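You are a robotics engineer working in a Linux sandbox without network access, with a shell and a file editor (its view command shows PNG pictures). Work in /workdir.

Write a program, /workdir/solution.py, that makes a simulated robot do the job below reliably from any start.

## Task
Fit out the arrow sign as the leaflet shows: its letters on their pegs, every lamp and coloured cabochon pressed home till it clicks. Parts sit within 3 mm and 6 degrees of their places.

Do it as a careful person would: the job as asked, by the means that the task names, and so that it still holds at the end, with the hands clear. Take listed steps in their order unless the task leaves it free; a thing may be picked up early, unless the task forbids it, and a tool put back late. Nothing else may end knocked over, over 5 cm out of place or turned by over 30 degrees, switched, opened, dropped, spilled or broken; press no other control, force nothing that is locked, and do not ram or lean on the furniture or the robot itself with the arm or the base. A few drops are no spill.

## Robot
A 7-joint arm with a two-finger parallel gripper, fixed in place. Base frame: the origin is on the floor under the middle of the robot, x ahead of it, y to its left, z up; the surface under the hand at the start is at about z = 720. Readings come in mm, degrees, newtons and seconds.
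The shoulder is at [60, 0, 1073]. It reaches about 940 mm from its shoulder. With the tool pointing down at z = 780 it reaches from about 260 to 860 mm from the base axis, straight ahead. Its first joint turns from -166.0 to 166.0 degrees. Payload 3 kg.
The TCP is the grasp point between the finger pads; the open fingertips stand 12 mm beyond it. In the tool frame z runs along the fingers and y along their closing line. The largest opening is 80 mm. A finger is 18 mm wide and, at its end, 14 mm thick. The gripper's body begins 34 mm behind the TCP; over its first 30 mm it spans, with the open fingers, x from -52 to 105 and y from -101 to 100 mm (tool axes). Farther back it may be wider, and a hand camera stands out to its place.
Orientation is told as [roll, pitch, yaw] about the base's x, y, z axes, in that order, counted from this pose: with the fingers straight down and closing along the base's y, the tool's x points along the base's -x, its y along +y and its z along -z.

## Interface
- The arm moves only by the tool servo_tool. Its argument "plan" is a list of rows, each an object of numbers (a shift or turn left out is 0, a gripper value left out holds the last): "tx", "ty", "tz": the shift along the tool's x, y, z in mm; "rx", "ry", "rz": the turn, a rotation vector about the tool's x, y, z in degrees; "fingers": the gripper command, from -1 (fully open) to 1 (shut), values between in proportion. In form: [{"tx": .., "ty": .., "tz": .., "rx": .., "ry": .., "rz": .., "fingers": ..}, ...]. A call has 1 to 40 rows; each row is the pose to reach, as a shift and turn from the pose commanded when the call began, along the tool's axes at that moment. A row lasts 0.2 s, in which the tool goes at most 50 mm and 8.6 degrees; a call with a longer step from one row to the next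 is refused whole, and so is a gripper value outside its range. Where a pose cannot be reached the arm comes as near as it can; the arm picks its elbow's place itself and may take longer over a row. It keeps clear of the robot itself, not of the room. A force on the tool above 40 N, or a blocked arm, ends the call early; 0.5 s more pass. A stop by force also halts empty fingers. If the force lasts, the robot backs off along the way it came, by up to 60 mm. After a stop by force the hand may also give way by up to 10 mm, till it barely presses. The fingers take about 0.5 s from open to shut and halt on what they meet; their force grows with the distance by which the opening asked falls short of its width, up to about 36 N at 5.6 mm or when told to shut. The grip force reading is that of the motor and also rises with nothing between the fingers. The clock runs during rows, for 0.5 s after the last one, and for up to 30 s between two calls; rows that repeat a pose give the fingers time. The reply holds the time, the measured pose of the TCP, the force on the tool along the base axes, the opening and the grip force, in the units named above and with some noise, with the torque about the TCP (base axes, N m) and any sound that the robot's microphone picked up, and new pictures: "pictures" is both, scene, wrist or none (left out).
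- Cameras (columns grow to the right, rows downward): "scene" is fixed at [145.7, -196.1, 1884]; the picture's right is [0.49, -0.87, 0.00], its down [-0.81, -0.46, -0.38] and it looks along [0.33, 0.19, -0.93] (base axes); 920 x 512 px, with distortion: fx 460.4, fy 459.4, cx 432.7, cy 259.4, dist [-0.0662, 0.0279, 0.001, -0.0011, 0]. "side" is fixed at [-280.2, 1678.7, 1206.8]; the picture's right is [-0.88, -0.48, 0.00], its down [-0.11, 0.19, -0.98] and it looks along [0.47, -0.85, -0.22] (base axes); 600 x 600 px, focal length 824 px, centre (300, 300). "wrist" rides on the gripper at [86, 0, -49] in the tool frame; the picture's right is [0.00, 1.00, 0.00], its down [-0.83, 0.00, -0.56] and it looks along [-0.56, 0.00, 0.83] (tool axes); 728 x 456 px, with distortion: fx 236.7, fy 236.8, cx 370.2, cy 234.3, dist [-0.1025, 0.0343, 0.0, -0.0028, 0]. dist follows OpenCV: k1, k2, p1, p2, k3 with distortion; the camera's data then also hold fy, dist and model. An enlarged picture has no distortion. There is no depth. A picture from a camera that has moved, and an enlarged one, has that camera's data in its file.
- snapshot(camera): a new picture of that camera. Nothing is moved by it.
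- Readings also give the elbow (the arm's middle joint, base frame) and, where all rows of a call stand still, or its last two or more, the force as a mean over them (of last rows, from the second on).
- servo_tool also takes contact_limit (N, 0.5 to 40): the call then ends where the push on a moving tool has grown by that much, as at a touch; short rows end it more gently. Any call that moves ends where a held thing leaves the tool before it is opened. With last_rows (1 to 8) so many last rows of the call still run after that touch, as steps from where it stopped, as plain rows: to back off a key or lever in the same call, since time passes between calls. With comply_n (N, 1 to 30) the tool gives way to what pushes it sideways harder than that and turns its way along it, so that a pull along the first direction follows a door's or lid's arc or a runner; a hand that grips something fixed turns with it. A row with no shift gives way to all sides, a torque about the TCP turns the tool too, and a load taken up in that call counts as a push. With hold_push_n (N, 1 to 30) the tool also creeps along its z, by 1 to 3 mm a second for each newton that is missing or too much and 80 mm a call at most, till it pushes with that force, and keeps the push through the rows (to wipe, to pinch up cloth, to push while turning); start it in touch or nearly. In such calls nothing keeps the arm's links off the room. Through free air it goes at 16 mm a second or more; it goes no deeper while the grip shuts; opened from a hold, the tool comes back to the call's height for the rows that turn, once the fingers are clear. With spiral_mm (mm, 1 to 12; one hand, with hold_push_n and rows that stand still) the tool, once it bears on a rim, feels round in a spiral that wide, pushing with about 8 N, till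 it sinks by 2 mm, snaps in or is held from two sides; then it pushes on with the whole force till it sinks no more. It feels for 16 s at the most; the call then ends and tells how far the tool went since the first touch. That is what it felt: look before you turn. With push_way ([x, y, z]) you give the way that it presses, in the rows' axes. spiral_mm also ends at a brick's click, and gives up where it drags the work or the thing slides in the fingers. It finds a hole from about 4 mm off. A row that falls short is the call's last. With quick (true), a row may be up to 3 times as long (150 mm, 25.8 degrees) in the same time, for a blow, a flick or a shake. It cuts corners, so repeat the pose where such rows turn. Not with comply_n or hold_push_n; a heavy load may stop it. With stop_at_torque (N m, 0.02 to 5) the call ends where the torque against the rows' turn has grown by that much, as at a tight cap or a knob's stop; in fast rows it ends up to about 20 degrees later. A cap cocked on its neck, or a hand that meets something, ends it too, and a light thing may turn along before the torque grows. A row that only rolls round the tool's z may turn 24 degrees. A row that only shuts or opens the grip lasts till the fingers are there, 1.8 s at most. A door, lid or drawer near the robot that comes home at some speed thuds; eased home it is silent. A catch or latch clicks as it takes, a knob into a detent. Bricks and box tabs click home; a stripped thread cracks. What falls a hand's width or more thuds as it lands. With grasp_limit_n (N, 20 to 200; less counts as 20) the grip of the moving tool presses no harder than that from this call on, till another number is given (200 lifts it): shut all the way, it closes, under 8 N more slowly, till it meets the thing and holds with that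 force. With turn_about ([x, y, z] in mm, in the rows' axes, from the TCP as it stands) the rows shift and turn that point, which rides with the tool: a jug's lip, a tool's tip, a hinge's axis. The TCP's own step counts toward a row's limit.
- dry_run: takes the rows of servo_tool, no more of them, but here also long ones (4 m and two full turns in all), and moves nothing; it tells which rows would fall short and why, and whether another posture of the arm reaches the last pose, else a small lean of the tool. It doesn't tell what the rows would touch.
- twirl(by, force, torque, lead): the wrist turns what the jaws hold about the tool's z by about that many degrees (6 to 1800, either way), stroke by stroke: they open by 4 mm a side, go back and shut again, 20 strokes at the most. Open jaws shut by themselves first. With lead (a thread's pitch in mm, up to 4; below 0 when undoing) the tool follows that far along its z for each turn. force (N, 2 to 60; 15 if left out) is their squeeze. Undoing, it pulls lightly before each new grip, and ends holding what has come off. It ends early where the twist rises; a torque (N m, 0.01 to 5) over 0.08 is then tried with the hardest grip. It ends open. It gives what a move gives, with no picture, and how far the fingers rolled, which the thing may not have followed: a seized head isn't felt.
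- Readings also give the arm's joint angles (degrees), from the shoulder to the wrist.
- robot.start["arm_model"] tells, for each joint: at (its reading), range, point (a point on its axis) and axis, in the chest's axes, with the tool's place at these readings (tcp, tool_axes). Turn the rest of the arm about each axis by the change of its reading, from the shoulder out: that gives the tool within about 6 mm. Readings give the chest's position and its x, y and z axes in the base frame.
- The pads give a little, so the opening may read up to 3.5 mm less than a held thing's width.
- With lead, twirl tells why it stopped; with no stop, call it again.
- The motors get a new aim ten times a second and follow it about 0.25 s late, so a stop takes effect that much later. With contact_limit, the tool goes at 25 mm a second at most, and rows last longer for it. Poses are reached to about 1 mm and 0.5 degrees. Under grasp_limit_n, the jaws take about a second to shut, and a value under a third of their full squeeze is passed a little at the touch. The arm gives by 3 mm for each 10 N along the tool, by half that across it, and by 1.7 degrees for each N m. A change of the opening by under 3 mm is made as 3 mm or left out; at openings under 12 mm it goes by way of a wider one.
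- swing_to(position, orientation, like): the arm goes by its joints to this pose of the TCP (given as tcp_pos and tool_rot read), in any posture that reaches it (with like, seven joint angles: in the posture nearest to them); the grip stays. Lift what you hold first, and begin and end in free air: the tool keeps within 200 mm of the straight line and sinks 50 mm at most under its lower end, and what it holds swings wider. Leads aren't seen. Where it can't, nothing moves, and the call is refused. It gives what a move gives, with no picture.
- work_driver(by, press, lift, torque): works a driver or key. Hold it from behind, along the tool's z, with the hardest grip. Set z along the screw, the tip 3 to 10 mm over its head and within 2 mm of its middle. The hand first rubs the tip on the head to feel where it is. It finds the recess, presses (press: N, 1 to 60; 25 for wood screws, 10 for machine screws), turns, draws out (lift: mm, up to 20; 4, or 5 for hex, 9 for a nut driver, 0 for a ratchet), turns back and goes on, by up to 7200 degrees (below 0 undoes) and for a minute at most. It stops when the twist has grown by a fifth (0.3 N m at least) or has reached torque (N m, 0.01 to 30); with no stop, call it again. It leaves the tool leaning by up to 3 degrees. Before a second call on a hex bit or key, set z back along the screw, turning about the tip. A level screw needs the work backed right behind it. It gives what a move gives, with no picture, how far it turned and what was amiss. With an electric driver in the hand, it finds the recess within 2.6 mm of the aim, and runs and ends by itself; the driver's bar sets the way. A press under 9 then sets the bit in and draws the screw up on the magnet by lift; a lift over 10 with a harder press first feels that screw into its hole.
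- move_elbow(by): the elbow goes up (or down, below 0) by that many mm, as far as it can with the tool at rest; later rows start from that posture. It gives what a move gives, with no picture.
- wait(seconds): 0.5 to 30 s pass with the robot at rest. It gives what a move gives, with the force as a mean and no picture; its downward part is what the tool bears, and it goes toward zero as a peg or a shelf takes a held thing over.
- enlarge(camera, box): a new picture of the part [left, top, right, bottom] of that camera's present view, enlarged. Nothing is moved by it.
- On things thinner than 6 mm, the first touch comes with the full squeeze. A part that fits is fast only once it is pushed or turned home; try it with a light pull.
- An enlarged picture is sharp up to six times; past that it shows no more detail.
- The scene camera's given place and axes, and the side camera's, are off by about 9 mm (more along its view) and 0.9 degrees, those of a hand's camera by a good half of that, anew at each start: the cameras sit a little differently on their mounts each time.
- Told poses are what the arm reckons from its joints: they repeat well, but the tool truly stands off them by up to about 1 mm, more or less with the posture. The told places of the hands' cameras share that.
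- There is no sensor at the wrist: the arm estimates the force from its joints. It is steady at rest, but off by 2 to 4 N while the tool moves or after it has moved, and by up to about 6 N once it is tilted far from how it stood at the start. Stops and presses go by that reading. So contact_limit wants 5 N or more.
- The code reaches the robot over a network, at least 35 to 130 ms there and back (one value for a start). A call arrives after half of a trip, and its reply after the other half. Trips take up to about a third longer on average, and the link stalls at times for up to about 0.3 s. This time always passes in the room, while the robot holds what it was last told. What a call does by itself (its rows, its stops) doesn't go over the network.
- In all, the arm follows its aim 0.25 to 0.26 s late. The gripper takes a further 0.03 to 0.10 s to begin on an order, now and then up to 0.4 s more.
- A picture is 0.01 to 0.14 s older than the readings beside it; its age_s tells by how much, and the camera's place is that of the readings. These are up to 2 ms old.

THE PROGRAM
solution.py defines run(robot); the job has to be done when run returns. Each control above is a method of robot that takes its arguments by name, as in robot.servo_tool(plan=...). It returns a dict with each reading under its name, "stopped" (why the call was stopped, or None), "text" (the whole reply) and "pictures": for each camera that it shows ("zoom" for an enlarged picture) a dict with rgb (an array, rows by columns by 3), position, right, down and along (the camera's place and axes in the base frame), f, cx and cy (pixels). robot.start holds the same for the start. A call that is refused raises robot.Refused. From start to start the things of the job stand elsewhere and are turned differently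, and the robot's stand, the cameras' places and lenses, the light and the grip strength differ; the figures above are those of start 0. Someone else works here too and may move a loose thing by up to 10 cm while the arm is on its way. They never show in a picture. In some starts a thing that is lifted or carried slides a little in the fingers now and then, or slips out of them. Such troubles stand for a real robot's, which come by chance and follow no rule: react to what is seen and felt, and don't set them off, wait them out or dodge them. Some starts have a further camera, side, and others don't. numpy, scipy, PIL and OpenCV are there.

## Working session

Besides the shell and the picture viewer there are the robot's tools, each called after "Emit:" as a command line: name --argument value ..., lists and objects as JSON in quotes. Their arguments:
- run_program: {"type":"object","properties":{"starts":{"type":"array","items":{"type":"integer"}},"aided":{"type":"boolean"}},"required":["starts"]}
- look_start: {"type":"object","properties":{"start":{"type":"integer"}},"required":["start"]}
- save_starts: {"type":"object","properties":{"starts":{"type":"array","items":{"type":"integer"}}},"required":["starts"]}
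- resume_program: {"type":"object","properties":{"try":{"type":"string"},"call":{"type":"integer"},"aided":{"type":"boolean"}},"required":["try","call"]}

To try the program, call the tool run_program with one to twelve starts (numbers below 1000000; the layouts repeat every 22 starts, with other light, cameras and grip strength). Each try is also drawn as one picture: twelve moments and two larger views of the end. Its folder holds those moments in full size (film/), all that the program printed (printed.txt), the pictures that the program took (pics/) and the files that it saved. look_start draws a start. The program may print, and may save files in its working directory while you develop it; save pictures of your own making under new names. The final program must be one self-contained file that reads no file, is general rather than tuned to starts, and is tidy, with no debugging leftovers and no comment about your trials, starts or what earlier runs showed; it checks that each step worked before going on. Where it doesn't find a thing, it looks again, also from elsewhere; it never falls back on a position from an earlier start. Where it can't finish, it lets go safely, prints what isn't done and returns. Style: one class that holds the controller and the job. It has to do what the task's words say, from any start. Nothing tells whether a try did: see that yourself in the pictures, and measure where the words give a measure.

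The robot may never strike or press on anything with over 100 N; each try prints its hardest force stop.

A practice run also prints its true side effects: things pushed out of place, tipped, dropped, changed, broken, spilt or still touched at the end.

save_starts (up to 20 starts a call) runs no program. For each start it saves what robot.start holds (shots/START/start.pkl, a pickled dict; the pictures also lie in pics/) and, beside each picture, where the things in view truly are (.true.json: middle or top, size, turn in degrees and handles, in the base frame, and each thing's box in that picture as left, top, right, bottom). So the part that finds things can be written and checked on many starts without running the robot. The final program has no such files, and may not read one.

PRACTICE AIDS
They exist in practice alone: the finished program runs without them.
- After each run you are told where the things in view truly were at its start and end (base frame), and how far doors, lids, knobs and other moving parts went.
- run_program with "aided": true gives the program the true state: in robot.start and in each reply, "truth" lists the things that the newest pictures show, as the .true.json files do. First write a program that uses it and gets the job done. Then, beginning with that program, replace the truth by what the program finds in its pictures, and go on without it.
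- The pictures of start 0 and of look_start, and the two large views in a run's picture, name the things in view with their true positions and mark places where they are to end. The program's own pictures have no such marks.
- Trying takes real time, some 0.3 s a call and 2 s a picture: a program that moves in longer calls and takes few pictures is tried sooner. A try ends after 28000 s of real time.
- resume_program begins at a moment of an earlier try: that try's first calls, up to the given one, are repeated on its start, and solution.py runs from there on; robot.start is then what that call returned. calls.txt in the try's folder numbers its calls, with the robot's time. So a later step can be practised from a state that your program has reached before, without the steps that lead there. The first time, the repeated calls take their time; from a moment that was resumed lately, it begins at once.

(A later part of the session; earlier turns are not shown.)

```bash
cd /workdir && sed -n 1,520p final.py
```

```text
"""Fits out the arrow sign: the letters LOTO, eight lamps, then red, yellow and green cabochons.

Lengths are in mm and angles in degrees. Poses are 4x4 matrices in the base frame.
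"""
import functools
import itertools
from types import SimpleNamespace as Record

import cv2
import numpy as np
from scipy.spatial.transform import Rotation

UP = np.array([0.0, 0.0, 1.0])


# ---------------------------------------------------------------- geometry

def pose(shift=(0, 0, 0), turn=(0, 0, 0)):
    """Pose(s) from a shift and a rotation vector."""
    shift, turn = np.broadcast_arrays(np.asarray(shift, float), np.asarray(turn, float))
    result = np.zeros(shift.shape[:-1] + (4, 4))
    matrices = Rotation.from_rotvec(np.radians(turn).reshape(-1, 3)).as_matrix()
    result[..., :3, :3] = matrices.reshape(shift.shape[:-1] + (3, 3))
    result[..., :3, 3] = shift
    result[..., 3, 3] = 1
    return result


def yawed(angle):
    return pose(turn=np.multiply.outer(angle, UP))


def pitched(angle):
    return pose(turn=np.multiply.outer(angle, (0, 1, 0)))


def raised(place, height):
    return pose(height * UP) @ place


def inverse(place):
    return np.linalg.inv(place)


def carried(place, points):
    """Points of a body, given in its own axes, once the body has that pose."""
    return np.asarray(points, float) @ place[..., :3, :3].swapaxes(-1, -2) + place[..., None, :3, 3]


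def step_between(start, end):
    """Shift and rotation vector from one pose to another, in the first one's axes."""
    change = inverse(start) @ end
    return change[:3, 3], Rotation.from_matrix(change[:3, :3]).as_rotvec(degrees=True)


def apart(first, second):
    return np.linalg.norm(first[..., :3, 3] - second[..., :3, 3], axis=-1)


def heading(place):
    return np.degrees(np.arctan2(place[1, 0], place[0, 0]))


def twist(first, second):
    """The angle between two orientations."""
    trace = np.sum(first[..., :3, :3] * second[..., :3, :3], axis=(-1, -2))
    return np.degrees(np.arccos(np.clip((trace - 1) / 2, -1, 1)))


def level(polygon, z):
    return np.column_stack([polygon, np.full(len(polygon), float(z))])


def prism(polygon, bottom, top):
    return np.vstack([level(polygon, bottom), level(polygon, top)])


def lattice(xs, ys, zs):
    return np.array(list(itertools.product(xs, ys, zs)), float)


def circle(radius, centre=(0, 0), count=48):
    angle = np.arange(count) * 2 * np.pi / count
    return centre + radius * np.column_stack([np.cos(angle), np.sin(angle)])


def rounded_box(half_x, half_y, radius):
    arc = circle(1, count=24)
    return radius * arc + np.sign(np.roll(arc, -1, 0) + arc) * (half_x - radius, half_y - radius)


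def lathe(profile, centre=(0, 0)):
    return np.vstack([level(circle(radius, centre), z) for radius, z in profile])


def mirrored(half):
    """A polygon from its half on one side of the x axis."""
    return np.array(half + [(x, -y) for x, y in reversed(half) if y], float)


def relief(solids, corner, cell, size, ground=0.0):
    """Height map [y, x] of convex solids, each given by its corner points."""
    heights = np.full(size[::-1], ground, np.float32)
    for solid in sorted(solids, key=lambda points: points[:, 2].max()):
        outline = cv2.convexHull(np.round((solid[:, :2] - corner) / cell * 16).astype(np.int32))
        cv2.fillConvexPoly(heights, outline, float(solid[:, 2].max()), shift=4)
    return heights


# ---------------------------------------------------------------- the kit

TABLE_GUESS = 720.0
SIGN_HEIGHT, SOCKET_HEIGHT, RACK_HEIGHT = 30.0, 14.0, 18.0
SOCKETS = {(0, 70): "red", (89, 70): "yellow", (178, 70): "green", (263, 0): "yellow",
           (0, -70): "green", (89, -70): "yellow", (178, -70): "red", (337, 0): "red"}
LETTERS = {-10: "L", 56: "O", 122: "T", 188: "O"}
LETTER_HOLES = {"L": [(14, -25), (-17, 22)], "O": [(0, 25), (0, -25)], "T": [(0, 25), (0, -22)]}
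RACK_HOLES = list(itertools.product((-27, 27), (-105, -35, 35, 105)))
COLOURS = ("red", "yellow", "green")
# How far above its seat a part meets its pegs or socket, and from what height it is aimed.
ENTRIES = {"lamp": (12, 22), **dict.fromkeys(LETTER_HOLES, (10, 20)), **dict.fromkeys(COLOURS, (12, 58))}
NAMES = {"lamp": "lamp", **{kind: f"letter {kind}" for kind in LETTER_HOLES},
         **{kind: f"{kind} cabochon" for kind in COLOURS}}
STEPS = (("L", "O", "T"), ("lamp",), ("red",), ("yellow",), ("green",))


def shape(edges, solids, stencil, rests=(np.eye(4),), turns=360, height=0.0):
    """What is known of a kind of thing.

    edges: (points, is_hull, shade), the outlines that are brighter inside in that shade;
    solids: convex pieces; stencil: {shade: (filled solids, cut-out solids)} as seen from above at
    `height` over its support; rests: the ways it lies; turns: after how many degrees it looks alike.
    """
    return Record(edges=edges, solids=solids, stencil=stencil, rests=rests, turns=turns, height=height)


def letter_shape(kind, outline, strokes, eye=None):
    holes = [level(circle(3.6, hole, 24), 12) for hole in LETTER_HOLES[kind]]
    holes += [] if eye is None else [level(eye, 12)]
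    edges = [(level(outline, 12), False, "white")] + [(hole, False, "dark") for hole in holes]
    return shape(edges, strokes, {"white": (strokes, holes)}, turns=360 if eye is None else 180, height=11)


def lamp_shape():
    pin = lathe([(4.4, -12), (5.5, -10.5), (5.5, 0)])
    body = lathe([(10, 0), (10, 11), (10.5, 17), (8.9, 22.3), (5.3, 25.9), (0, 27)])
    return shape([(body, True, "white"), (pin, True, "brass")], [body, pin],
                 {"white": ([body], []), "brass": ([pin], [])},
                 rests=(pose((0, 0, 10.2), (0, 87.9, 0)),), height=11)


def cabochon_shape(colour):
    body = lathe([(20.9, 0), (21.7, 14), (21.8, 28), (20.8, 34), (19, 39.4), (15.4, 43.3), (11.7, 46.1), (3, 48.3)])
    rests = (np.eye(4), pose((-22, 0, 21.8), (0, 90, 0)), pose((0, 0, 49), (0, 180, 0)))
    return shape([(body, True, colour)], [body], {colour: ([body], [])}, rests=rests, turns=1, height=24)


def sign_shape():
    board = [lattice((-49.5, 226), (-104.5, 104.5), (-SIGN_HEIGHT, 0)),
             prism(mirrored([(225.5, 148), (402, 0)]), -SIGN_HEIGHT, 0)]
    cleats = [lattice((x - 15, x + 15), (-124.5, 124.5), (-SIGN_HEIGHT, -8)) for x in (6, 175)]
    sockets = [lathe([(16, 0), (16, 12), (14.6, SOCKET_HEIGHT)], place) for place in SOCKETS]
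    pegs = [lathe([(2.9, 0), (2.9, 10.3)], (x + dx, dy))
            for x, kind in LETTERS.items() for dx, dy in LETTER_HOLES[kind]]
    sign = shape([(socket, True, "white") for socket in sockets], board + cleats + sockets + pegs,
                 {"blue": (board, sockets)}, rests=(pose(SIGN_HEIGHT * UP),), height=SIGN_HEIGHT + 5)
    sign.board, sign.sockets = board, sockets
    return sign


def rack_shape():
    block = lattice((-47, 47), (-130, 130), (-RACK_HEIGHT, 0))
    holes = [level(circle(6.6, hole, 24), 0) for hole in RACK_HOLES]
    return shape([(hole, False, "matt") for hole in holes], [block], {"brass": ([block], holes)},
                 rests=(pose(RACK_HEIGHT * UP),), turns=180, height=RACK_HEIGHT)


def leaflet_shape():
    """A card that leans back from its lower edge, with spots of its print and how bright they are."""
    half, length, slope = 210, 297, np.array([0, np.cos(np.radians(62)), np.sin(np.radians(62))])
    _, depth, top = length * slope
    steps = [lattice((-half, half), (depth * k / 9, depth + 100), (0, top * (k + 1) / 9)) for k in range(9)]
    leaflet = shape([], steps, {})
    spots, leaflet.brightness = [], []
    for x, (y, inks) in itertools.product(range(4), [(202, (0, 0.5, 0.5, 0.5)), (68, (0.5, 0.5, 0, 0))]):
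        for dx, dy in itertools.product((-26, 0, 26), (-42, -8, 8, 42)):
            spots.append((100 * x - 155 + dx, 0, 0) + (y + dy - dx / 6) * slope)
            leaflet.brightness.append(inks[x] if abs(dy) < 20 else 1)
        spots.append((100 * x - 105, 0, 0) + (y + 20) * slope)
        leaflet.brightness.append(1)
    leaflet.spots = np.array(spots)
    return leaflet


SHAPES = {
    "L": letter_shape("L", [(-25, 33), (-25, -33), (25, -33), (25, -17), (-9, -17), (-9, 33)],
                      [lattice((-25, -9), (-33, 33), (0, 12)), lattice((-25, 25), (-33, -17), (0, 12))]),
    "T": letter_shape("T", [(-25, 33), (-25, 17), (-8, 17), (-8, -33), (8, -33), (8, 17), (25, 17), (25, 33)],
                      [lattice((-8, 8), (-33, 33), (0, 12)), lattice((-25, 25), (17, 33), (0, 12))]),
    "O": letter_shape("O", rounded_box(25, 33, 9.2), [prism(rounded_box(25, 33, 9.2), 0, 12)],
                      eye=rounded_box(9, 17, 3)),
    "lamp": lamp_shape(), "sign": sign_shape(), "rack": rack_shape(), "leaflet": leaflet_shape(),
    **{colour: cabochon_shape(colour) for colour in COLOURS},
}


def solids_of(thing):
    return [carried(thing.pose, solid) for solid in SHAPES[thing.kind].solids]


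def middle_of(thing):
    corners = np.vstack(solids_of(thing))
    return (corners.min(0) + corners.max(0)) / 2


def top_of(thing):
    return np.r_[middle_of(thing)[:2], np.vstack(solids_of(thing))[:, 2].max()]


def is_near(thing, others, distance=19):
    return any(np.linalg.norm((middle_of(thing) - middle_of(other))[:2]) < distance for other in others)


# ---------------------------------------------------------------- vision

# How far a fit may move a thing: along x, y, z, and about x, y, z.
RESTING = (4, 4, 0.05, 0.05, 0.05, 12)
ROLLED = (10, 10, 0.05, 0.05, 0.05, 40)
PROPPED = (12, 12, 12, 25, 25, 25)
ANYHOW = (15, 15, 15, 2, 2, 4)
IN_HAND = (2.5, 0.6, 2.5, 0.7, 4, 0.7)
NEARLY_KNOWN = (1, 1, 0.4, 0.05, 0.05, 0.1)
ON_SEAT = (3, 3, 3, 2, 2, 4)
NEIGHBOURS = np.pad([[0]], 4, constant_values=1).astype(np.uint8)


def view_of(picture):
    """A picture as a camera pose, a lens, and images in which each material stands out."""
    red, green, blue = cv2.split(cv2.GaussianBlur(picture["rgb"].astype(np.float32), (0, 0), 0.8))
    white = np.minimum(np.minimum(red, green), blue)
    shades = {"white": white, "dark": -white, "brass": red - blue, "matt": -red,
              "blue": 120 * (blue - red) / (blue + red + 40)}
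    tints = np.array([red - np.maximum(green, blue), np.minimum(red, green) - blue, green - np.maximum(red, blue)])
    shades.update(zip(COLOURS, np.maximum(tints, 0) * (tints == tints.max(0)) * 160 / (np.maximum(red, green) + 50)))
    eye = pose(picture["position"])
    axes = np.column_stack([picture["right"], picture["down"], picture["along"]])
    eye[:3, :3] = Rotation.from_matrix(axes).as_matrix()
    return Record(shades=shades, told_eye=eye, eye=eye, f=picture["f"],
                  centre=np.array([picture["cx"], picture["cy"]]) - 0.5, blind=np.zeros(white.shape, np.uint8))


def project(view, points, eye=None):
    """Pixels and depths of points."""
    eye = view.eye if eye is None else eye
    local = (points - eye[:3, 3]) @ eye[:3, :3]
    return local[..., :2] / np.maximum(local[..., 2:], 1) * view.f + view.centre, local[..., 2]


def sample(image, pixels, outside=None):
    """Values of an image at an array [row, column, 2] of pixels."""
    border = cv2.BORDER_REPLICATE if outside is None else cv2.BORDER_CONSTANT
    return cv2.remap(image, np.clip(pixels, -9999, 9999).astype(np.float32), None, cv2.INTER_LINEAR,
                     borderMode=border, borderValue=outside or 0)


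def hidden(view, points):
    return sample(view.blind, project(view, points)[0], outside=255) > 0


def behind(view, solids, margin=2):
    """The same view, blind where these solids stand in the picture."""
    blind = view.blind.copy()
    for solid in solids:
        pixels, depth = project(view, solid)
        if (depth > 5).sum() > 2:
            outline = cv2.convexHull(np.clip(pixels[depth > 5], -9999, 9999).round().astype(np.int32))
            cv2.fillConvexPoly(blind, outline, 255)
            cv2.polylines(blind, [outline], True, 255, 2 * margin + 1)
    return Record(**{**vars(view), "blind": blind})


@functools.lru_cache(maxsize=None)
def stencils(kind, cell, turn_step, margin):
    """(pose, image) of a thing from above, in the middle of the image, for each way it may be turned."""
    form = SHAPES[kind]
    filled = carried(form.rests[0], np.vstack([s for solids, _ in form.stencil.values() for s in solids]))
    middle = np.r_[(filled.min(0) + filled.max(0))[:2] / 2, 0]
    result = []
    for angle in np.arange(0, form.turns, turn_step):
        turn = yawed(angle) @ pose(-middle)
        half = np.ceil((np.abs(carried(turn, filled)[:, :2]).max(0) + margin) / cell).astype(int)
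        size = tuple(2 * half + 1)

        def cover(solids):
            flat = [level(carried(turn @ form.rests[0], solid)[:, :2], 1) for solid in solids]
            return relief(flat, -(half + 0.375) * cell, cell / 4, tuple(4 * np.array(size)))

        layers = [cv2.resize(cover(solids) * (1 - cover(cuts)), size, interpolation=cv2.INTER_AREA)
                  for solids, cuts in form.stencil.values()]
        result.append((turn, np.dstack(layers)))
    return result


def matches(view, kind, ground, cell, turn_step=10, margin=7, least=0.5, most=12):
    """Likely (score, pose) of a kind of thing that rests on `ground`, a grid [y, x, 3] of points."""
    form = SHAPES[kind]
    points = ground + form.height * UP
    unseen = hidden(view, points)
    if unseen.all():
        return []
    pixels = project(view, points)[0]
    blur = 0.4 * cell * view.f / np.linalg.norm(points[~unseen].mean(0) - view.eye[:3, 3])
    image = np.dstack([sample(cv2.GaussianBlur(view.shades[shade], (0, 0), blur), pixels) for shade in form.stencil])
    image[unseen] = np.median(image[~unseen], axis=0)
    turned = stencils(kind, cell, turn_step, margin)

    def window(stencil):
        rows, columns = stencil.shape[0] // 2, stencil.shape[1] // 2
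        return np.pad(image, ((rows, rows), (columns, columns), (0, 0)), "edge")

    scores = np.array([cv2.matchTemplate(window(stencil), stencil, cv2.TM_CCOEFF_NORMED) for _, stencil in turned])
    best = scores.max(0) * ~unseen
    found = []
    for y, x in np.argwhere((best > cv2.dilate(best, NEIGHBOURS)) & (best > least)):
        turn, stencil = turned[scores[:, y, x].argmax()]
        pattern = stencil - stencil.mean((0, 1))
        contrast = np.sum(window(stencil)[y:y + len(stencil), x:x + stencil.shape[1]] * pattern) / np.sum(pattern ** 2)
        if contrast > 18:
            found.append((best[y, x], pose(ground[y, x]) @ turn))
    return sorted(found, key=lambda match: -match[0])[:most]


def match_leaflet(view, places):
    """The (score, pose) among these at which the picture looks most like the leaflet's print."""
    form = SHAPES["leaflet"]
    image = cv2.GaussianBlur(view.shades["white"], (0, 0), 6 * view.f / np.median(apart(view.eye, places)))
    image[view.blind > 0] = np.nan
    values = sample(image, project(view, carried(places, form.spots))[0], outside=np.nan)
    seen = np.isfinite(values)
    values = np.where(seen, values, np.nansum(values, 1, keepdims=True) / (seen.sum(1, keepdims=True) + 1e-6))
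    values -= values.mean(1, keepdims=True)
    printed = form.brightness - np.mean(form.brightness)
    scores = values @ printed / np.sqrt((values ** 2 + 9).sum(1) * (printed ** 2).sum())
    return scores.max(), places[scores.argmax()]


def around(place, xs, ys, yaws):
    """Poses on a grid of shifts and turns about a pose."""
    grid = lattice(xs, ys, yaws)
    return place @ pose(grid * (1, 1, 0), grid * UP)


def trace(view, kind, place, reach):
    """Looks for a thing's outlines within `reach` of where they would be at that pose.

    Gives rows of (model point, image normal, pixel found), and the numbers of points in sight and in all.
    """
    rows, in_sight, total = [np.zeros((0, 7))], 0, 0
    for points, is_hull, shade in SHAPES[kind].edges:
        pixels, depth = project(view, carried(place, points))
        if depth.min() < 15:
            total += 20
            continue
        first = cv2.convexHull(pixels.astype(np.float32), returnPoints=False)[:, 0] if is_hull else np.arange(len(points))
        second = np.roll(first, -1)
        sides = pixels[second] - pixels[first]
        lengths = np.linalg.norm(sides, axis=1) + 1e-9
        ends = np.cumsum(lengths)
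        count = int(np.clip(ends[-1] / 4, 8, 150))
        along = (np.arange(count) + 0.5) * ends[-1] / count
        side = np.searchsorted(ends, along)
        share = ((ends[side] - along) / lengths[side])[:, None]
        model = points[first[side]] * share + points[second[side]] * (1 - share)
        winding = np.sign(np.sum(pixels[first, 0] * pixels[second, 1] - pixels[first, 1] * pixels[second, 0]))
        normal = winding * sides[side, ::-1] * (1, -1) / lengths[side, None]
        expected = project(view, carried(place, model))[0]
        span = max(1.5, reach * view.f / np.median(depth))
        offsets = np.arange(-span - 1.5, span + 1.51, 0.5)
        lines = expected[:, None] + normal[:, None] * offsets[:, None]
        profile = sample(view.shades[shade], lines)
        slope, offsets = profile[:, :-2] - profile[:, 2:], offsets[1:-1]
        is_peak = (slope[:, 2:-2] >= slope[:, 1:-3]) & (slope[:, 2:-2] >= slope[:, 3:-1])
        peak = 2 + np.argmax(is_peak * slope[:, 2:-2] * np.exp(-0.5 * (offsets[2:-2] / span) ** 2), axis=1)
        before, top, after = (slope[np.arange(count), peak + k] for k in (-2, 0, 2))
        offset = offsets[peak] + np.clip(0.5 * (before - after) / np.minimum(before - 2 * top + after, -1e-6), -1, 1)
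        visible = sample(view.blind, expected[:, None], outside=255)[:, 0] == 0
        good = visible & (top > 4) & is_peak[np.arange(count), peak - 2]
        rows.append(np.column_stack([model, normal, expected + normal * offset[:, None]])[good])
        in_sight, total = in_sight + visible.sum(), total + count
    return np.vstack(rows), in_sight, total


def misfit(view, marks, place, eye=None):
    """Distances in pixels from traced marks to the model's outlines."""
    return np.sum((project(view, carried(place, marks[:, :3]), eye)[0] - marks[:, 5:]) * marks[:, 3:5], axis=1)


def solve(residuals, spread, x):
    """Robust least squares; `spread` tells how far from zero each unknown is likely to be."""
    for _ in range(2):
        errors = residuals(x)
        jacobian = np.column_stack([(residuals(x + nudge) - errors) * 1e3 for nudge in np.eye(len(x)) * 1e-3])
        change = np.zeros(len(x))
        for _ in range(4):
            left = errors + jacobian @ change
            scale = max(0.4, 1.5 * np.median(np.abs(left)))
            weighted = jacobian.T / ((1 + (left / scale) ** 2) * 2 * max(scale, 1)) ** 2
            change = -np.linalg.solve(weighted @ jacobian + np.diag(spread ** -2.0), weighted @ errors + x / spread ** 2)
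        x = x + change
    return x


def fit(views, kind, guess, spread, reaches, pivot=None):
    """Shifts and turns a thing, in the axes of `pivot` (else upright ones), till its outlines meet the pictures'.

    Gives its pose, the share of the visible outline that agrees, the share that is visible, and the marks.
    """
    pivot = pose(guess[:3, 3]) if pivot is None else pivot
    local = inverse(pivot) @ guess

    def placed(x):
        return pivot @ pose(x[:3], x[3:]) @ local

    def traced(x, reach):
        marks, in_sight, total = zip(*(trace(view, kind, placed(x), reach) for view in views))
        return marks, sum(in_sight), sum(total)

    def misfits(x):
        return np.concatenate([misfit(view, rows, placed(x)) for view, rows in zip(views, marks)])

    x = np.zeros(6)
    for reach in reaches:
        marks, in_sight, total = traced(x, reach)
        if sum(map(len, marks)) < 8:
            return Record(pose=guess, agrees=0.0, visible=in_sight / total, marks=marks)
        x = solve(misfits, np.array(spread, float), x)
    marks, in_sight, total = traced(x, reaches[-1])
    tolerance = max(0.8, 0.45 * views[0].f / apart(views[0].eye, guess))
    agreeing = np.sum(np.abs(misfits(x)) < tolerance)
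    return Record(pose=placed(x), agrees=agreeing / max(in_sight, 1), visible=in_sight / total, marks=marks)


def best_of(fits):
    return max(fits, key=lambda found: found.agrees * found.visible ** 0.5)


def fit_resting(view, kind, place):
    """The fit of a part at about this place; where its usual way to lie fits badly, the others are tried."""
    usual, *others = SHAPES[kind].rests
    best = fit([view], kind, place @ usual, RESTING, (4, 2.5, 1.5))
    needed = max(0.72, best.agrees + 0.2)
    for rest, angle in itertools.product(others, range(0, 360, 40) if needed < 1 else ()):
        found = fit([view], kind, place @ yawed(angle) @ rest, ROLLED, (8, 6, 4, 2.5, 1.5), pivot=place)
        if found.agrees > needed:
            best, needed = found, found.agrees
    return best


def fit_propped(views, kind, guess):
    """The fit of a part that may lie on or against other things, at any height and tilt."""
    def attempt(place, tilt=0, way=0):
        middle = pose(middle_of(Record(kind=kind, pose=place)))
        tipped = middle @ yawed(way) @ pitched(tilt) @ yawed(-way) @ inverse(middle) @ place
        return fit(views, kind, tipped, PROPPED, (10, 6, 4, 2.5, 1.5), pivot=middle)

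    best = best_of(attempt(raised(guess, height)) for height in (0, 10, 20, 30))
    tilts = (45, 90, 140) if kind in COLOURS else (25,)
    best = best_of([best] + [attempt(best.pose, tilt, way) for tilt in tilts for way in range(0, 360, 45)])
    best = best_of([best, attempt(best.pose)])
    if kind not in LETTER_HOLES:
        x, y, z = best.pose[:3, 2]
        best.pose = pose(best.pose[:3, 3]) @ yawed(np.degrees(np.arctan2(y, x))) @ pitched(np.degrees(np.arccos(np.clip(z, -1, 1))))
    return best


def ground_grid(centre, half, cell):
    ticks = np.arange(-half, half + cell / 2, cell)
    xs, ys = np.meshgrid(centre[0] + ticks, centre[1] + ticks)
    return np.dstack([xs, ys, np.full(xs.shape, float(centre[2]))])


# ---------------------------------------------------------------- arm and hand

UPPER_ARM, FOREARM, WRIST_TO_TCP = np.array([(82.5, 0, 316), (-82.5, 0, 384), (-88, 0, 207)])
POINTING_DOWN = pitched(180)
FULLY_OPEN, EMPTY = 80.0, 5.0
HOVER = 90.0
# Spheres (x, y, z, radius): the hand's in tool axes, the forearm's about the wrist.
HAND_SPHERES = np.vstack([
    np.insert(points, 3, radius, axis=1) for points, radius in [
        (lattice((-20, 0, 20), np.linspace(-102, 102, 13), (-34,)), 1),
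        (lattice((-24, 24), np.linspace(-100, 100, 6), (-66, -98)), 2),
        (lattice((-52,), (-25, -8, 8, 25), (-50, -72, -95)), 1),
        (np.array([(x, y, z) for x, z in [(99, -56), (113, -78), (93, -92), (78, -70)] for y in (-14, 0, 14)]), 1),
        (lattice((45, 65), (0,), (-82,)), 12),
        (lattice((0,), (0,), (-135, -175, -215, -255)), 49),
        (lattice((45,), (0,), (-150,)), 38)]])
FOREARM_SPHERES = np.array([(0, 0, 0, 62), (0, 78, 0, 52), (0, 85, -70, 44), (0, 60, -140, 52),
                            (0, 20, -210, 60), (0, 0, -290, 64), (0, 0, -370, 80)], float)


def finger_points(opening):
    """Points on both fingers, in tool axes, for one or many openings."""
    profile = [(0, 12), (7, 12), (14, 12), (0, 3), (14, 3), (14, -4), (20, -12), (0, -21), (26, -21)]
    points = np.array([(x, side * y, z) for side in (-1, 1) for x in (-9, 0, 9) for y, z in profile], float)
    outwards = np.repeat([(0, -0.5, 0), (0, 0.5, 0)], len(points) // 2, axis=0)
    return points + np.multiply.outer(opening, outwards)


def about(axis, angle):
    """Rotation matrices about the y (1) or z (2) axis; the angle in radians."""
    first, second = (axis + 1) % 3, (axis + 2) % 3
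    matrix = np.zeros(np.shape(angle) + (3, 3))
    matrix[..., axis, axis] = 1
    matrix[..., first, first] = matrix[..., second, second] = np.cos(angle)
    matrix[..., second, first] = np.sin(angle)
    matrix[..., first, second] = -matrix[..., second, first]
    return matrix
```

```bash
cd /workdir && sed -n 520,1000p final.py
```

```text
def forward(arm, joints):
    """Poses of the forearm (at the wrist) and of the tool."""
    turns = [about(2 - k % 2, np.radians(joints[..., k])) for k in range(7)]
    upper = turns[0] @ turns[1] @ turns[2]
    forearm = pose(arm.shoulder + upper @ UPPER_ARM + upper @ turns[3] @ FOREARM)
    forearm[..., :3, :3] = upper @ turns[3] @ turns[4]
    hand = forearm[..., :3, :3] @ turns[5]
    tool = pose(forearm[..., :3, 3] + hand @ WRIST_TO_TCP)
    tool[..., :3, :3] = hand @ turns[6]
    return forearm, tool


def postures(arm, tools, last_joint):
    """Joint angles [tool, choice, 7] that reach the tool poses with these angles of the last joint; else NaN."""
    hand = tools[:, None, :3, :3] @ about(2, -np.radians(last_joint))
    wrist = tools[:, None, :3, 3] - arm.shoulder - hand @ WRIST_TO_TCP
    lengths = np.linalg.norm([UPPER_ARM, FOREARM], axis=1)
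    straight = np.arctan2(UPPER_ARM[0], UPPER_ARM[2]) - np.arctan2(FOREARM[0], FOREARM[2])
    seen_from_hand = np.einsum("...ji,...j->...i", hand, -wrist)
    with np.errstate(invalid="ignore"):
        elbow = straight + np.arccos(((wrist ** 2).sum(-1) - (lengths ** 2).sum()) / (2 * lengths.prod()))
        seen_from_forearm = -(about(1, -elbow) @ UPPER_ARM + FOREARM)
        roll = np.arcsin(-seen_from_hand[..., 1] / seen_from_forearm[..., 0])
    joints = np.full((2,) + roll.shape + (7,), np.nan)
    ok = np.isfinite(roll)
    x, _, z = seen_from_forearm[ok].T
    for branch, fifth in enumerate([roll[ok], np.copysign(np.pi, roll[ok]) - roll[ok]]):
        sixth = np.arctan2(x * np.cos(fifth), z) - np.arctan2(seen_from_hand[ok, 0], seen_from_hand[ok, 2])
        sixth = (sixth + np.pi / 2) % (2 * np.pi) - np.pi / 2
        upper = hand[ok] @ about(1, -sixth) @ about(2, -fifth) @ about(1, -elbow[ok])
        lean = np.where(upper[:, 2, 0] < 0, 1, -1)
        joints[branch, ok] = np.degrees(np.column_stack([
            np.arctan2(lean * upper[:, 1, 2], lean * upper[:, 0, 2]), lean * np.arccos(upper[:, 2, 2].clip(-1, 1)),
            np.arctan2(lean * upper[:, 2, 1], -lean * upper[:, 2, 0]), elbow[ok], fifth, sixth,
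            np.radians(np.broadcast_to(last_joint, ok.shape)[ok])]))
    return np.concatenate(joints, axis=1)


def strain(arm, joints):
    """How awkward postures are: near a joint's stop, stretched, folded or twisted. Infinite if impossible."""
    room = np.minimum(joints - arm.low, arm.high - joints)
    cost = (np.maximum(0, 1 - room / (30, 15, 30, 15, 30, 20, 40)) ** 2).sum(-1) * 3
    cost += (np.maximum(0, 55 - joints[..., 3]) / 20) ** 2 + (np.maximum(0, joints[..., 5] - 110) / 30) ** 2
    cost += (np.maximum(0, joints[..., 3] - 148) / 9) ** 2 + (np.minimum(0, joints[..., 1]) / 30) ** 2
    cost += (joints[..., 2] / 65) ** 2 + (joints[..., 4] / 130) ** 2
    return np.where(room.min(-1) > 2, cost, np.inf)


def clearance_map(solids, frame, cell=1.5, corner=(-600, -780), size=(1020, 920)):
    """For each height that occurs, the level distance to the nearest solid that is as high."""
    to_frame = inverse(frame)
    heights = np.ceil(relief([carried(to_frame, solid) for solid in solids], corner, cell, size) - 0.25)
    levels = np.unique(heights)[1:]
    distances = [cv2.convertScaleAbs(cv2.distanceTransform((heights < top).astype(np.uint8), cv2.DIST_L2, 5),
                                     alpha=2 * cell) for top in levels]
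    return Record(to_frame=to_frame, corner=corner, cell=cell, levels=levels, half_mm=np.dstack(distances))


def level_distances(field, local):
    column, row = np.moveaxis(((local[..., :2] - field.corner) / field.cell).round().astype(int), -1, 0)
    rows, columns = field.half_mm.shape[:2]
    return field.half_mm[row.clip(0, rows - 1), column.clip(0, columns - 1)] * np.float32(0.5)


def clearance(field, points):
    """Distances from points to the table and to what stands on it."""
    local = carried(field.to_frame, points).astype(np.float32)
    above = np.maximum(local[..., 2:] - field.levels, 0)
    return np.minimum(np.sqrt((level_distances(field, local) ** 2 + above ** 2).min(-1)), local[..., 2])


def sphere_room(field, places, spheres):
    return (clearance(field, carried(places, spheres[:, :3])) - spheres[:, 3]).min(-1)


def finger_room(field, tools, openings):
    """Heights are known better than sideways places, so the fingertips may go close over a surface."""
    return clearance(field, carried(tools, finger_points(openings)) + 4.5 * UP).min(-1)


def tightness(room, least, ample):
    return np.where(room < least, np.inf, 2.5 * np.maximum(0, (ample - room) / (ample - least)) ** 2)


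def rate(arm, field, tools, openings, rise):
    """The cost of bringing the tool straight down to each pose from `rise` above, and the posture up there."""
    costs, joints = np.full(len(tools), np.inf), np.full((len(tools), 7), np.nan)
    openings = np.broadcast_to(openings, costs.shape)
    candidates = np.flatnonzero((tools[:, 2, 2] < -0.35) & (np.linalg.norm(tools[:, :3, 3] - arm.shoulder, axis=1) < 970))
    last_joint = np.arange(arm.low[6] + 4, arm.high[6], 5)
    for chunk in np.array_split(candidates, len(candidates) // 400 + 1):
        cost = tightness(sphere_room(field, tools[chunk], HAND_SPHERES), 3, 16)
        cost += tightness(finger_room(field, tools[chunk], openings[chunk]), 1.4, 6)
        chunk, cost = chunk[np.isfinite(cost)], cost[np.isfinite(cost)]
        if not len(chunk):
            continue
        low, high = postures(arm, tools[chunk], last_joint), postures(arm, raised(tools[chunk], rise), last_joint)
        effort = np.maximum(strain(arm, low), strain(arm, high)) + (np.nan_to_num(high - low)[..., 2:] ** 2).sum(-1) / 4000
        best = np.arange(len(chunk)), effort.argmin(1)
        forearms = forward(arm, np.nan_to_num(low[best]))[0]
        costs[chunk] = cost + effort[best] + tightness(sphere_room(field, forearms, FOREARM_SPHERES), 10, 40)
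        joints[chunk] = high[best]
    return costs, joints


def pinch(footprint, pads):
    """The width of a footprint between pads at that pose, and how far aside its middle is."""
    along, across, _ = carried(inverse(pads), footprint).T
    low, high = np.percentile(across[np.abs(along) < 9.5], (0, 100))
    return high - low - 0.5, (low + high) / 2


def footprint_of(kind, rest):
    filled = relief([carried(rest, solid) for solid in SHAPES[kind].solids], (-50, -50), 0.5, (201, 201))
    return level(np.argwhere(filled > 0)[:, ::-1] * 0.5 - 50, 0)


def flat_grasps(kind):
    """Pinches of a lying part, also skewed and lopsided ones that will only do to carry it to a better place."""
    rest = SHAPES[kind].rests[0]
    footprint = footprint_of(kind, rest)
    variants = [(skew, 0) for skew in (0, -12, 12, -24, 24, -36, 36)] + [(0, -2.7), (0, 2.7)]
    for (x, y, yaw, doubt), (skew, offset) in itertools.product(GRIPS[kind], variants):
        pads = pose((x, y, 0)) @ yawed(yaw + skew)
        (width, aside), awry = pinch(footprint, pads), (skew / 24) ** 2 + abs(offset)
        for flip, lean in itertools.product((0, 180), range(-40, 56, 10 if awry else 5)):
            height = 1.8 + 12 * np.cos(np.radians(lean)) + 9 * abs(np.sin(np.radians(lean)))
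            tool = pads @ pose((0, aside + offset, height)) @ yawed(flip) @ POINTING_DOWN @ pitched(lean)
            exact = doubt < 1 and not awry
            yield inverse(rest) @ tool, width, width + (9 if exact else 7), doubt + awry, exact


def round_grasps(kind):
    """Grips round a cabochon's ribs, the farther from its dome the surer, and ones that will only do to carry it.

    These stop short of its middle, to gain reach, or take it askew as it lies on its side.
    """
    for lean, flip, (height, short) in itertools.product(range(-175, 181, 5), (0, 180), CABOCHON_GRIPS):
        tool = yawed(flip) @ pose((np.sign(lean) * short, 0, height)) @ POINTING_DOWN @ pitched(lean)
        if not short or 30 <= abs(lean) <= 55:
            yield tool, 43.5, 52.5, (short / 7) ** 2 + ((height - 19) / 4.5) ** 2, not short
    on_side = SHAPES[kind].rests[1]
    footprint = footprint_of(kind, on_side)
    for skew in range(0, 360, 15):
        width, aside = pinch(footprint, yawed(skew))
        for lean, height, offset in itertools.product(range(-30, 46, 15), (18, 27), (0, -2.7, 2.7)):
            tool = yawed(skew) @ pose((0, aside + offset, height)) @ POINTING_DOWN @ pitched(lean)
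            doubt = 1 + 3 * abs(np.sin(np.radians(skew))) + abs(offset) + (height - 18) / 4
            yield inverse(on_side) @ tool, width, width + 7, doubt, False


def grasp_table(kind):
    """Ways to hold a part: tool poses in its own axes, with its width there and how unsure each is."""
    columns = map(np.array, zip(*(round_grasps(kind) if kind in COLOURS else flat_grasps(kind))))
    return Record(**dict(zip(("tools", "widths", "openings", "doubts", "exact"), columns)))


# The middle of the pads (x, y) on a lying part, their direction, and how unsure the grip is.
GRIPS = {"L": [(-17, 4, 90, 0), (-17, 24, 90, 0.4), (14, -25, 0, 0.4), (0, -25, 90, 0.6), (-17, 0, 0, 0.8)],
         "T": [(0, -6, 90, 0), (0, -24, 90, 0.5), (0, 25, 90, 0.4), (0, 0, 0, 0.8), (20, 25, 0, 1), (-20, 25, 0, 1)],
         "O": [(0, 0, 90, 0), (0, 0, 0, 0.3), (0, 16, 90, 0.5), (0, -16, 90, 0.5)],
         "lamp": [(16, 0, 0, 0), (10, 0, 0, 0.1), (21, 0, 0, 1), (4, 0, 0, 1), (-10, 0, 0, 1.5),
                  (7.5, 0, 90, 3.5), (7.5, 3.5, 90, 4.5), (7.5, -3.5, 90, 4.5)]}
# The height of the pads' middle on a cabochon, and how far short of its axis it is.
CABOCHON_GRIPS = [(19, 0), (22.5, 0), (26, 0), (22.5, 7), (22.5, 13)]
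GRASPS = {kind: grasp_table(kind) for step in STEPS for kind in step}


def lean_cost(kind, tools):
    lean = np.degrees(np.arccos(-tools[..., 2, 2].clip(-1, 1)))
    return np.where(lean < 70, (lean / (70 if kind == "lamp" else 35)) ** 2, np.inf)


def yaw_period(kind, place):
    """After how many degrees about the vertical a part in that pose looks the same."""
    if kind in LETTER_HOLES:
        return SHAPES[kind].turns
    return 15 if abs(place[2, 2]) > 0.7 else 360


def look_alikes(kind, place):
    """The poses that cannot be told from this one."""
    return place @ yawed(np.arange(0, 360, yaw_period(kind, place)))
# ---------------------------------------------------------------- controller and job

SHARP = 0.7  # mm per pixel
TOUCH, FEELING, FIRM = 7.0, 10.0, 32.0  # N
STIFFNESS = 3.2  # N per mm
PATIENCE = 8  # setbacks for each seat
DETOUR, ROUNDABOUT = 6.0, 30.0  # the cost of setting a part down once, or twice, on its way
SLIDES = [(0, 0, 0), (0, 0, 7), (0, 0, 14), (0, 0, 21), (-7, 0, 6), (7, 0, 6), (-12, 0, 12), (12, 0, 12)]
SURVEY = [(-270, -70), (-270, 240), (130, 170), (530, 240), (530, -70), (130, -130), (-72, 0)]
LINE_OF_SIGHT = np.array([-np.sin(np.radians(20)), 0, np.cos(np.radians(20))])


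class Setback(Exception):
    """An attempt did not work out; another way may."""


class SignFitter:
    def __init__(self, robot):
        self.robot = robot
        self.mishaps = Setback, robot.Refused
        self.held = None
        self.clicked = False
        self.read(robot.start)
        model = robot.start["arm_model"]
        low, high = np.array(model["range"], float).T
        self.arm = Record(shoulder=np.add(robot.start["chest position"], model["point"][0]), low=low, high=high)
        self.lens = robot.start["pictures"]["wrist"]
        self.told_mount = inverse(self.tool) @ view_of(self.lens).eye
        self.mount_error = np.eye(4)
        self.table = TABLE_GUESS
        self.sign = self.rack = self.leaflet = self.tabletop = None
        self.attempted = self.source = None
        self.upset = False
        self.parts, self.hints, self.seats, self.shunned = [], [], [], []

    # ------------------------------------------------------------ moving

    def call(self, control, **arguments):
        reply = getattr(self.robot, control)(**arguments)
        self.clicked |= "snap" in str(reply.get("heard"))
        if "tcp_pos" in reply:
            self.read(reply)
        return reply

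    def read(self, reply):
        self.tool = pose(reply["tcp_pos"])
        self.tool[:3, :3] = Rotation.from_euler("xyz", reply["tool_rot"], degrees=True).as_matrix()
        self.tool = self.tool @ POINTING_DOWN
        self.joints, self.width, self.force = np.array(reply["joint angles"]), reply["width"], np.array(reply["force"])
        if self.held and self.width < EMPTY:
            kind, self.held = self.held.kind, None
            raise Setback(f"the {NAMES[kind]} left the fingers")

    def shift(self, shift, turn=(0, 0, 0), pace=40, opening=None, **options):
        """One straight move in tool axes, `pace` mm a row. True if nothing stopped it."""
        rows = int(np.clip(np.ceil(max(np.linalg.norm(shift) / pace, np.linalg.norm(turn) / 8)), 1, 40))
        fingers = {} if opening is None else {"fingers": float(1 - 2 * min(opening, FULLY_OPEN) / FULLY_OPEN)}
        plan = [dict(zip(("tx", "ty", "tz", "rx", "ry", "rz"), (np.r_[shift, turn] * (row + 1) / rows).tolist()), **fingers)
                for row in range(rows)]
        return not self.call("servo_tool", plan=plan, **options)["stopped"]

    def move(self, target, **options):
        return self.shift(*step_between(self.tool, target), **options)

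    def slide(self, offset, **options):
        """A move along the base's axes that keeps the tool's orientation."""
        return self.shift(offset @ self.tool[:3, :3], **options)

    def grip(self, opening):
        self.shift((0, 0, 0), opening=opening)

    def settle(self, point, goal, tolerance):
        """Small corrections till a point that rides with the tool is at the goal."""
        for _ in range(3):
            error = goal - carried(self.tool, [point])[0]
            if np.linalg.norm(error) < tolerance:
                return
            self.slide(error, pace=10, contact_limit=TOUCH)

    def field(self, without=None):
        """The clearance map of all that is known; till the leaflet is found, all at its height is shunned."""
        x, y, z = self.arm.shoulder
        solids = [lathe([(92, self.table), (92, z + 60)], (x, y)),
                  lattice((x - 260, x + 92), (y - 145, y + 145), (self.table, self.table + 22))]
        for thing in [self.sign, self.rack, self.leaflet] + self.parts:
            if thing and thing is not without:
                solids += solids_of(thing)
        if not self.leaflet:
            solids.append(lattice((-2000, 2000), (-2000, 2000), (self.table, self.table + 280)))
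        return clearance_map(solids, raised(self.sign.pose, -SIGN_HEIGHT) if self.sign else pose((200, 0, self.table)))

    def room(self, field, joints):
        """The least clearance of the forearm, the hand and what it holds, for each posture."""
        forearms, tools = forward(self.arm, joints)
        riders = [HAND_SPHERES, np.insert(finger_points(self.width)[::2], 3, 0, axis=1)]
        if self.held:
            load = carried(self.held.pose, np.vstack(SHAPES[self.held.kind].solids))
            riders.append(np.insert(load[::len(load) // 16], 3, 3, axis=1))
        return np.minimum(sphere_room(field, tools, np.vstack(riders)), sphere_room(field, forearms, FOREARM_SPHERES))

    def route(self, goal):
        """Postures to swing through, the last one being the goal."""
        field, shares = self.field(), np.linspace(0, 1, 25)[:, None]
        needed = min(30, 0.8 * self.room(field, np.array([self.joints, goal])).min())
        lifts = [np.array([0, -back, 0, fold, 0, 0, 0], float) for back in (0, 8, 16, 28, 42) for fold in (0, -12, 15, -28, 35)]
        for lift in sorted(lifts, key=np.linalg.norm):
            for vias in ([(self.joints + goal) / 2 + lift], [self.joints + lift, goal + lift]):
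                stops = [self.joints, *np.clip(vias, self.arm.low + 5, self.arm.high - 5), goal]
                paths = np.array([start + shares * (end - start) for start, end in zip(stops, stops[1:])])
                if self.room(field, paths).min() > needed:
                    return stops[1:] if lift.any() else [goal]
        raise Setback("there is no free way there")

    def swing(self, goal):
        """Swings by the joints, in pieces so short that the tool keeps near a straight line and the robot agrees."""
        shares = np.linspace(0, 1, 9)[:, None]
        tools = forward(self.arm, self.joints + shares * (goal - self.joints))[1]
        path = tools[:, :3, 3]
        bulge = np.linalg.norm(path - path[0] - shares * (path[-1] - path[0]), axis=1).max()
        if bulge < 150 and path[:, 2].min() > path[[0, -1], 2].min() - 35:
            angles = Rotation.from_matrix((tools[-1] @ POINTING_DOWN)[:3, :3]).as_euler("xyz", degrees=True)
            try:
                self.call("swing_to", position=path[-1].tolist(), orientation=angles.tolist(), like=goal.tolist())
                if apart(self.tool, tools[-1]) > 10 or np.abs(goal - self.joints).max() > 40:
                    raise Setback("the swing went astray")
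                return
            except self.robot.Refused:
                if np.abs(goal - self.joints).max() < 15:
                    raise
        self.swing((self.joints + goal) / 2)
        self.swing(goal)

    def travel(self, goal):
        if np.abs(goal - self.joints).max() > 1:
            for stop in self.route(goal):
                self.swing(stop)

    # ------------------------------------------------------------ looking

    def look(self, centre=None, radius=0.0):
        """A wrist picture: all of it, or enlarged about a place."""
        rows, columns = self.lens["rgb"].shape[:2]
        box = np.array([0, 0, columns, rows])
        if centre is not None:
            local = carried(inverse(self.tool @ self.told_mount @ self.mount_error), [centre])
            camera = np.array([[self.lens["f"], 0, self.lens["cx"]], [0, self.lens["fy"], self.lens["cy"]], [0, 0, 1]])
            middle = cv2.projectPoints(local, np.zeros(3), np.zeros(3), camera, np.array(self.lens["dist"]))[0].ravel()
            half = box[2:] * np.clip(radius * self.lens["f"] / max(local[0, 2], 1) / rows, 1 / 12, 1 / 2)
            middle = np.clip(middle, half, box[2:] - half)
            box = np.r_[middle - half, middle + half].round().astype(int)
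        view = view_of(self.call("enlarge", camera="wrist", box=box.tolist())["pictures"]["zoom"])
        view.eye = view.told_eye @ self.mount_error
        fingers = np.split(carried(self.tool, finger_points(self.width)), 2)
        tips = [finger[finger_points(0)[:len(finger), 2] > -5] for finger in fingers]
        roots = [finger[finger_points(0)[:len(finger), 2] < 0] for finger in fingers]
        return behind(view, tips + roots + [carried(self.tool, lattice((-20, 20), (-102, 102), (-34, -40)))], margin=3)

    def go_and_see(self, point, distance, leans=(20, 5, 35, -10, 50), yaw=None):
        """Brings the wrist camera to where it has that point in the free part of its picture."""
        grid = lattice(range(0, 360, 15), leans, (0,))
        spot = self.told_mount[:3, 3] + distance * LINE_OF_SIGHT
        tools = pose(point) @ yawed(grid[:, 0]) @ POINTING_DOWN @ pitched(grid[:, 1]) @ pose(-spot)
        costs, joints = rate(self.arm, self.field(), tools, FULLY_OPEN, 0)
        costs += self.shunning(tools) + np.abs(grid[:, 1] - leans[0]) / 8
        if yaw is None:
            costs += np.abs(np.nan_to_num(joints) - self.joints).max(1) / 100
        else:
            costs += np.abs((grid[:, 0] - yaw + 180) % 360 - 180) / 20
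        for choice in np.argsort(costs)[:min(3, np.isfinite(costs).sum())]:
            try:
                self.travel(joints[choice])
                return True
            except self.mishaps as mishap:
                print(f"Another viewpoint is needed: {mishap}.")
                self.shunned.append(tools[choice])
        return False

    def shunning(self, tools):
        """An extra cost for tool poses like those that went wrong before."""
        return sum(4.0 * ((apart(tools, bad) < 15) & (twist(tools, bad) < 12)) for bad in self.shunned)

    def sign_in(self, view, centre, half):
        """The fit of the sign in a picture, if it shows there."""
        ground = ground_grid((*centre[:2], self.table), half, 5)
        fits = [fit([view], "sign", place @ SHAPES["sign"].rests[0], ANYHOW, (12, 8, 4, 2))
                for _, place in matches(view, "sign", ground, 5, turn_step=4, margin=25, most=3)]
        best = max(fits, key=lambda result: result.agrees * result.visible, default=None)
        return best if best and best.agrees > 0.6 and best.visible > 0.55 else None

    def find_sign(self):
        """Finds the sign with the wrist camera, trying first where the scene camera shows something like it."""
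        rows, columns = self.robot.start["pictures"]["scene"]["rgb"].shape[:2]
        scene = view_of(self.call("enlarge", camera="scene", box=[0, 0, columns, rows])["pictures"]["zoom"])
        likely = matches(scene, "sign", ground_grid((300, 0, self.table), 900, 5), 5, turn_step=5, margin=25, most=1)
        places = [carried(place, [(176, 0, 0)])[0] for _, place in likely]
        places += [carried(yawed(angle), [(520, 0, self.table)])[0] for angle in (0, 45, -45, 90, -90)]
        for place in places:
            if self.go_and_see(place, 450):
                view = self.look()
                found = self.sign_in(view, place, 500)
                if found:
                    self.sign = Record(kind="sign", pose=found.pose)
                    return view, found.marks[0]
        raise Setback("the sign was not found")

    def on_table(self, x, y):
        """A place on the table, given along the sign's axes."""
        return carried(self.sign.pose, [(x, y, -SIGN_HEIGHT)])[0]

    def calibrate(self, first_sight):
        """Measures the sign from several sides, and with it how the wrist camera really sits on its mount."""
        sights = [first_sight]
        facing = np.degrees(np.arctan2(*(self.on_table(176, 0) - self.arm.shoulder)[1::-1]))
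        for distance, lean, yaw in [(340, 45, 80), (330, -10, 0), (300, 30, -90), (260, 0, 60), (380, 20, -40)]:
            if len(sights) < 5 and self.go_and_see(self.on_table(168, 0), distance, (lean, lean + 12, lean - 12), facing + yaw):
                view = self.look(self.on_table(168, 0), 200)
                found = self.sign_in(view, self.on_table(176, 0), 300)
                sights += [(view, found.marks[0])] if found else []
        if len(sights) < 4:
            raise Setback("the sign was not seen from enough sides")

        def unknowns(x):
            return pose(x[:3], x[3:6]), self.sign.pose @ pose(x[6:9], x[9:])

        def residuals(x):
            mount_error, sign = unknowns(x)
            return np.concatenate([misfit(view, marks, sign, view.told_eye @ mount_error) for view, marks in sights])

        self.sign.pose = pose(self.sign.pose[:3, 3]) @ yawed(heading(self.sign.pose))
        x = np.zeros(12)
        for _ in range(4):
            x = solve(residuals, np.array([10, 10, 10, 1, 1, 1, 30, 30, 30, 0.01, 0.01, 2]), x)
        if np.median(np.abs(residuals(x))) > 2:
            raise Setback("the views of the sign do not agree")
        self.mount_error, self.sign.pose = unknowns(x)
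        self.table = self.sign.pose[2, 3] - SIGN_HEIGHT

    def note_leaflet(self, view):
        places = around(raised(self.sign.pose, -SIGN_HEIGHT), range(-200, 560, 12), range(150, 480, 10), range(-30, 31, 5))
        place = match_leaflet(view, places)[1]
        score, place = match_leaflet(view, around(place, range(-15, 16, 3), range(-15, 16, 3), range(-6, 7)))
        if score > 0.8:
            self.leaflet = Record(kind="leaflet", pose=place)
        return score > 0.8

    def find_leaflet(self):
        for x, y in [(176, 200), (176, 100), (0, 200), (350, 200)]:
            if self.go_and_see(self.on_table(x, y), 480) and self.note_leaflet(self.look()):
                return
        raise Setback("the leaflet was not found")

    def note_rack(self, view, centre):
        for _, place in matches(view, "rack", ground_grid(centre, 400, 4), 4, turn_step=5, margin=15, least=0.7, most=2):
            found = fit([view], "rack", place @ SHAPES["rack"].rests[0], RESTING, (8, 4, 2))
            if found.agrees > 0.6 and found.visible > 0.7:
                self.rack = Record(kind="rack", pose=found.pose)
                return

    def scan(self, view, centre, half):
        """Notes the loose parts that a picture shows about a place; unclear or raised ones only as hints."""
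        view = behind(view, solids_of(self.leaflet))
        ground = ground_grid(centre, half, 2)
        supports = [carried(self.sign.pose, solid) for solid in SHAPES["sign"].board] + (solids_of(self.rack) if self.rack else [])
        ground[..., 2] = relief(supports, ground[0, 0, :2], 2, ground.shape[1::-1], self.table)
        sightings = []
        for kind, fixtures in [(kind, []) for kind in GRASPS] + [("lamp", self.fixtures())]:
            if self.open_seats(kind):
                sight = behind(behind(view, self.fittings(kind)), fixtures, margin=1)
                fits = [(score, fit_resting(sight, kind, place)) for score, place in matches(sight, kind, ground, 2)]
                fits += [(0.6, fit([sight], kind, part.pose, RESTING, (5, 3, 1.5))) for part in self.loose(kind)]
                for score, found in fits:
                    sighting = Record(kind=kind, pose=found.pose, seat=None, score=score * found.agrees * found.visible,
                                      blur=apart(view.eye, found.pose) / view.f)
                    is_clear = found.agrees > 0.55 and found.visible > 0.6 and not self.is_raised(sighting)
                    (sightings if is_clear else self.hints).append(sighting)
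        taken = []
        for sighting in sorted(sightings, key=lambda part: -part.score - 0.3 * (part.kind != "lamp")):
            if not is_near(sighting, taken) and np.linalg.norm((middle_of(sighting) - self.arm.shoulder)[:2]) < 950:
                taken.append(sighting)
                self.note_part(sighting)

    def note_part(self, sighting):
        """Adds a part, or lets the better of two sightings at one place stand."""
        known = next((part for part in self.parts if not part.seat and is_near(sighting, [part])), None)
        if known is None:
            self.parts.append(sighting)
        elif sighting.score / max(sighting.blur, SHARP) ** 0.5 > known.score / max(known.blur, SHARP) ** 0.5:
            if sighting.blur <= SHARP or known.blur > SHARP:
                vars(known).update(vars(sighting))

    def loose(self, kind):
        return [part for part in self.parts if part.kind == kind and not part.seat]

    def open_seats(self, kind):
        return [seat for seat in self.seats if seat.kind == kind and not seat.filled]

    def is_missing(self, kind):
```

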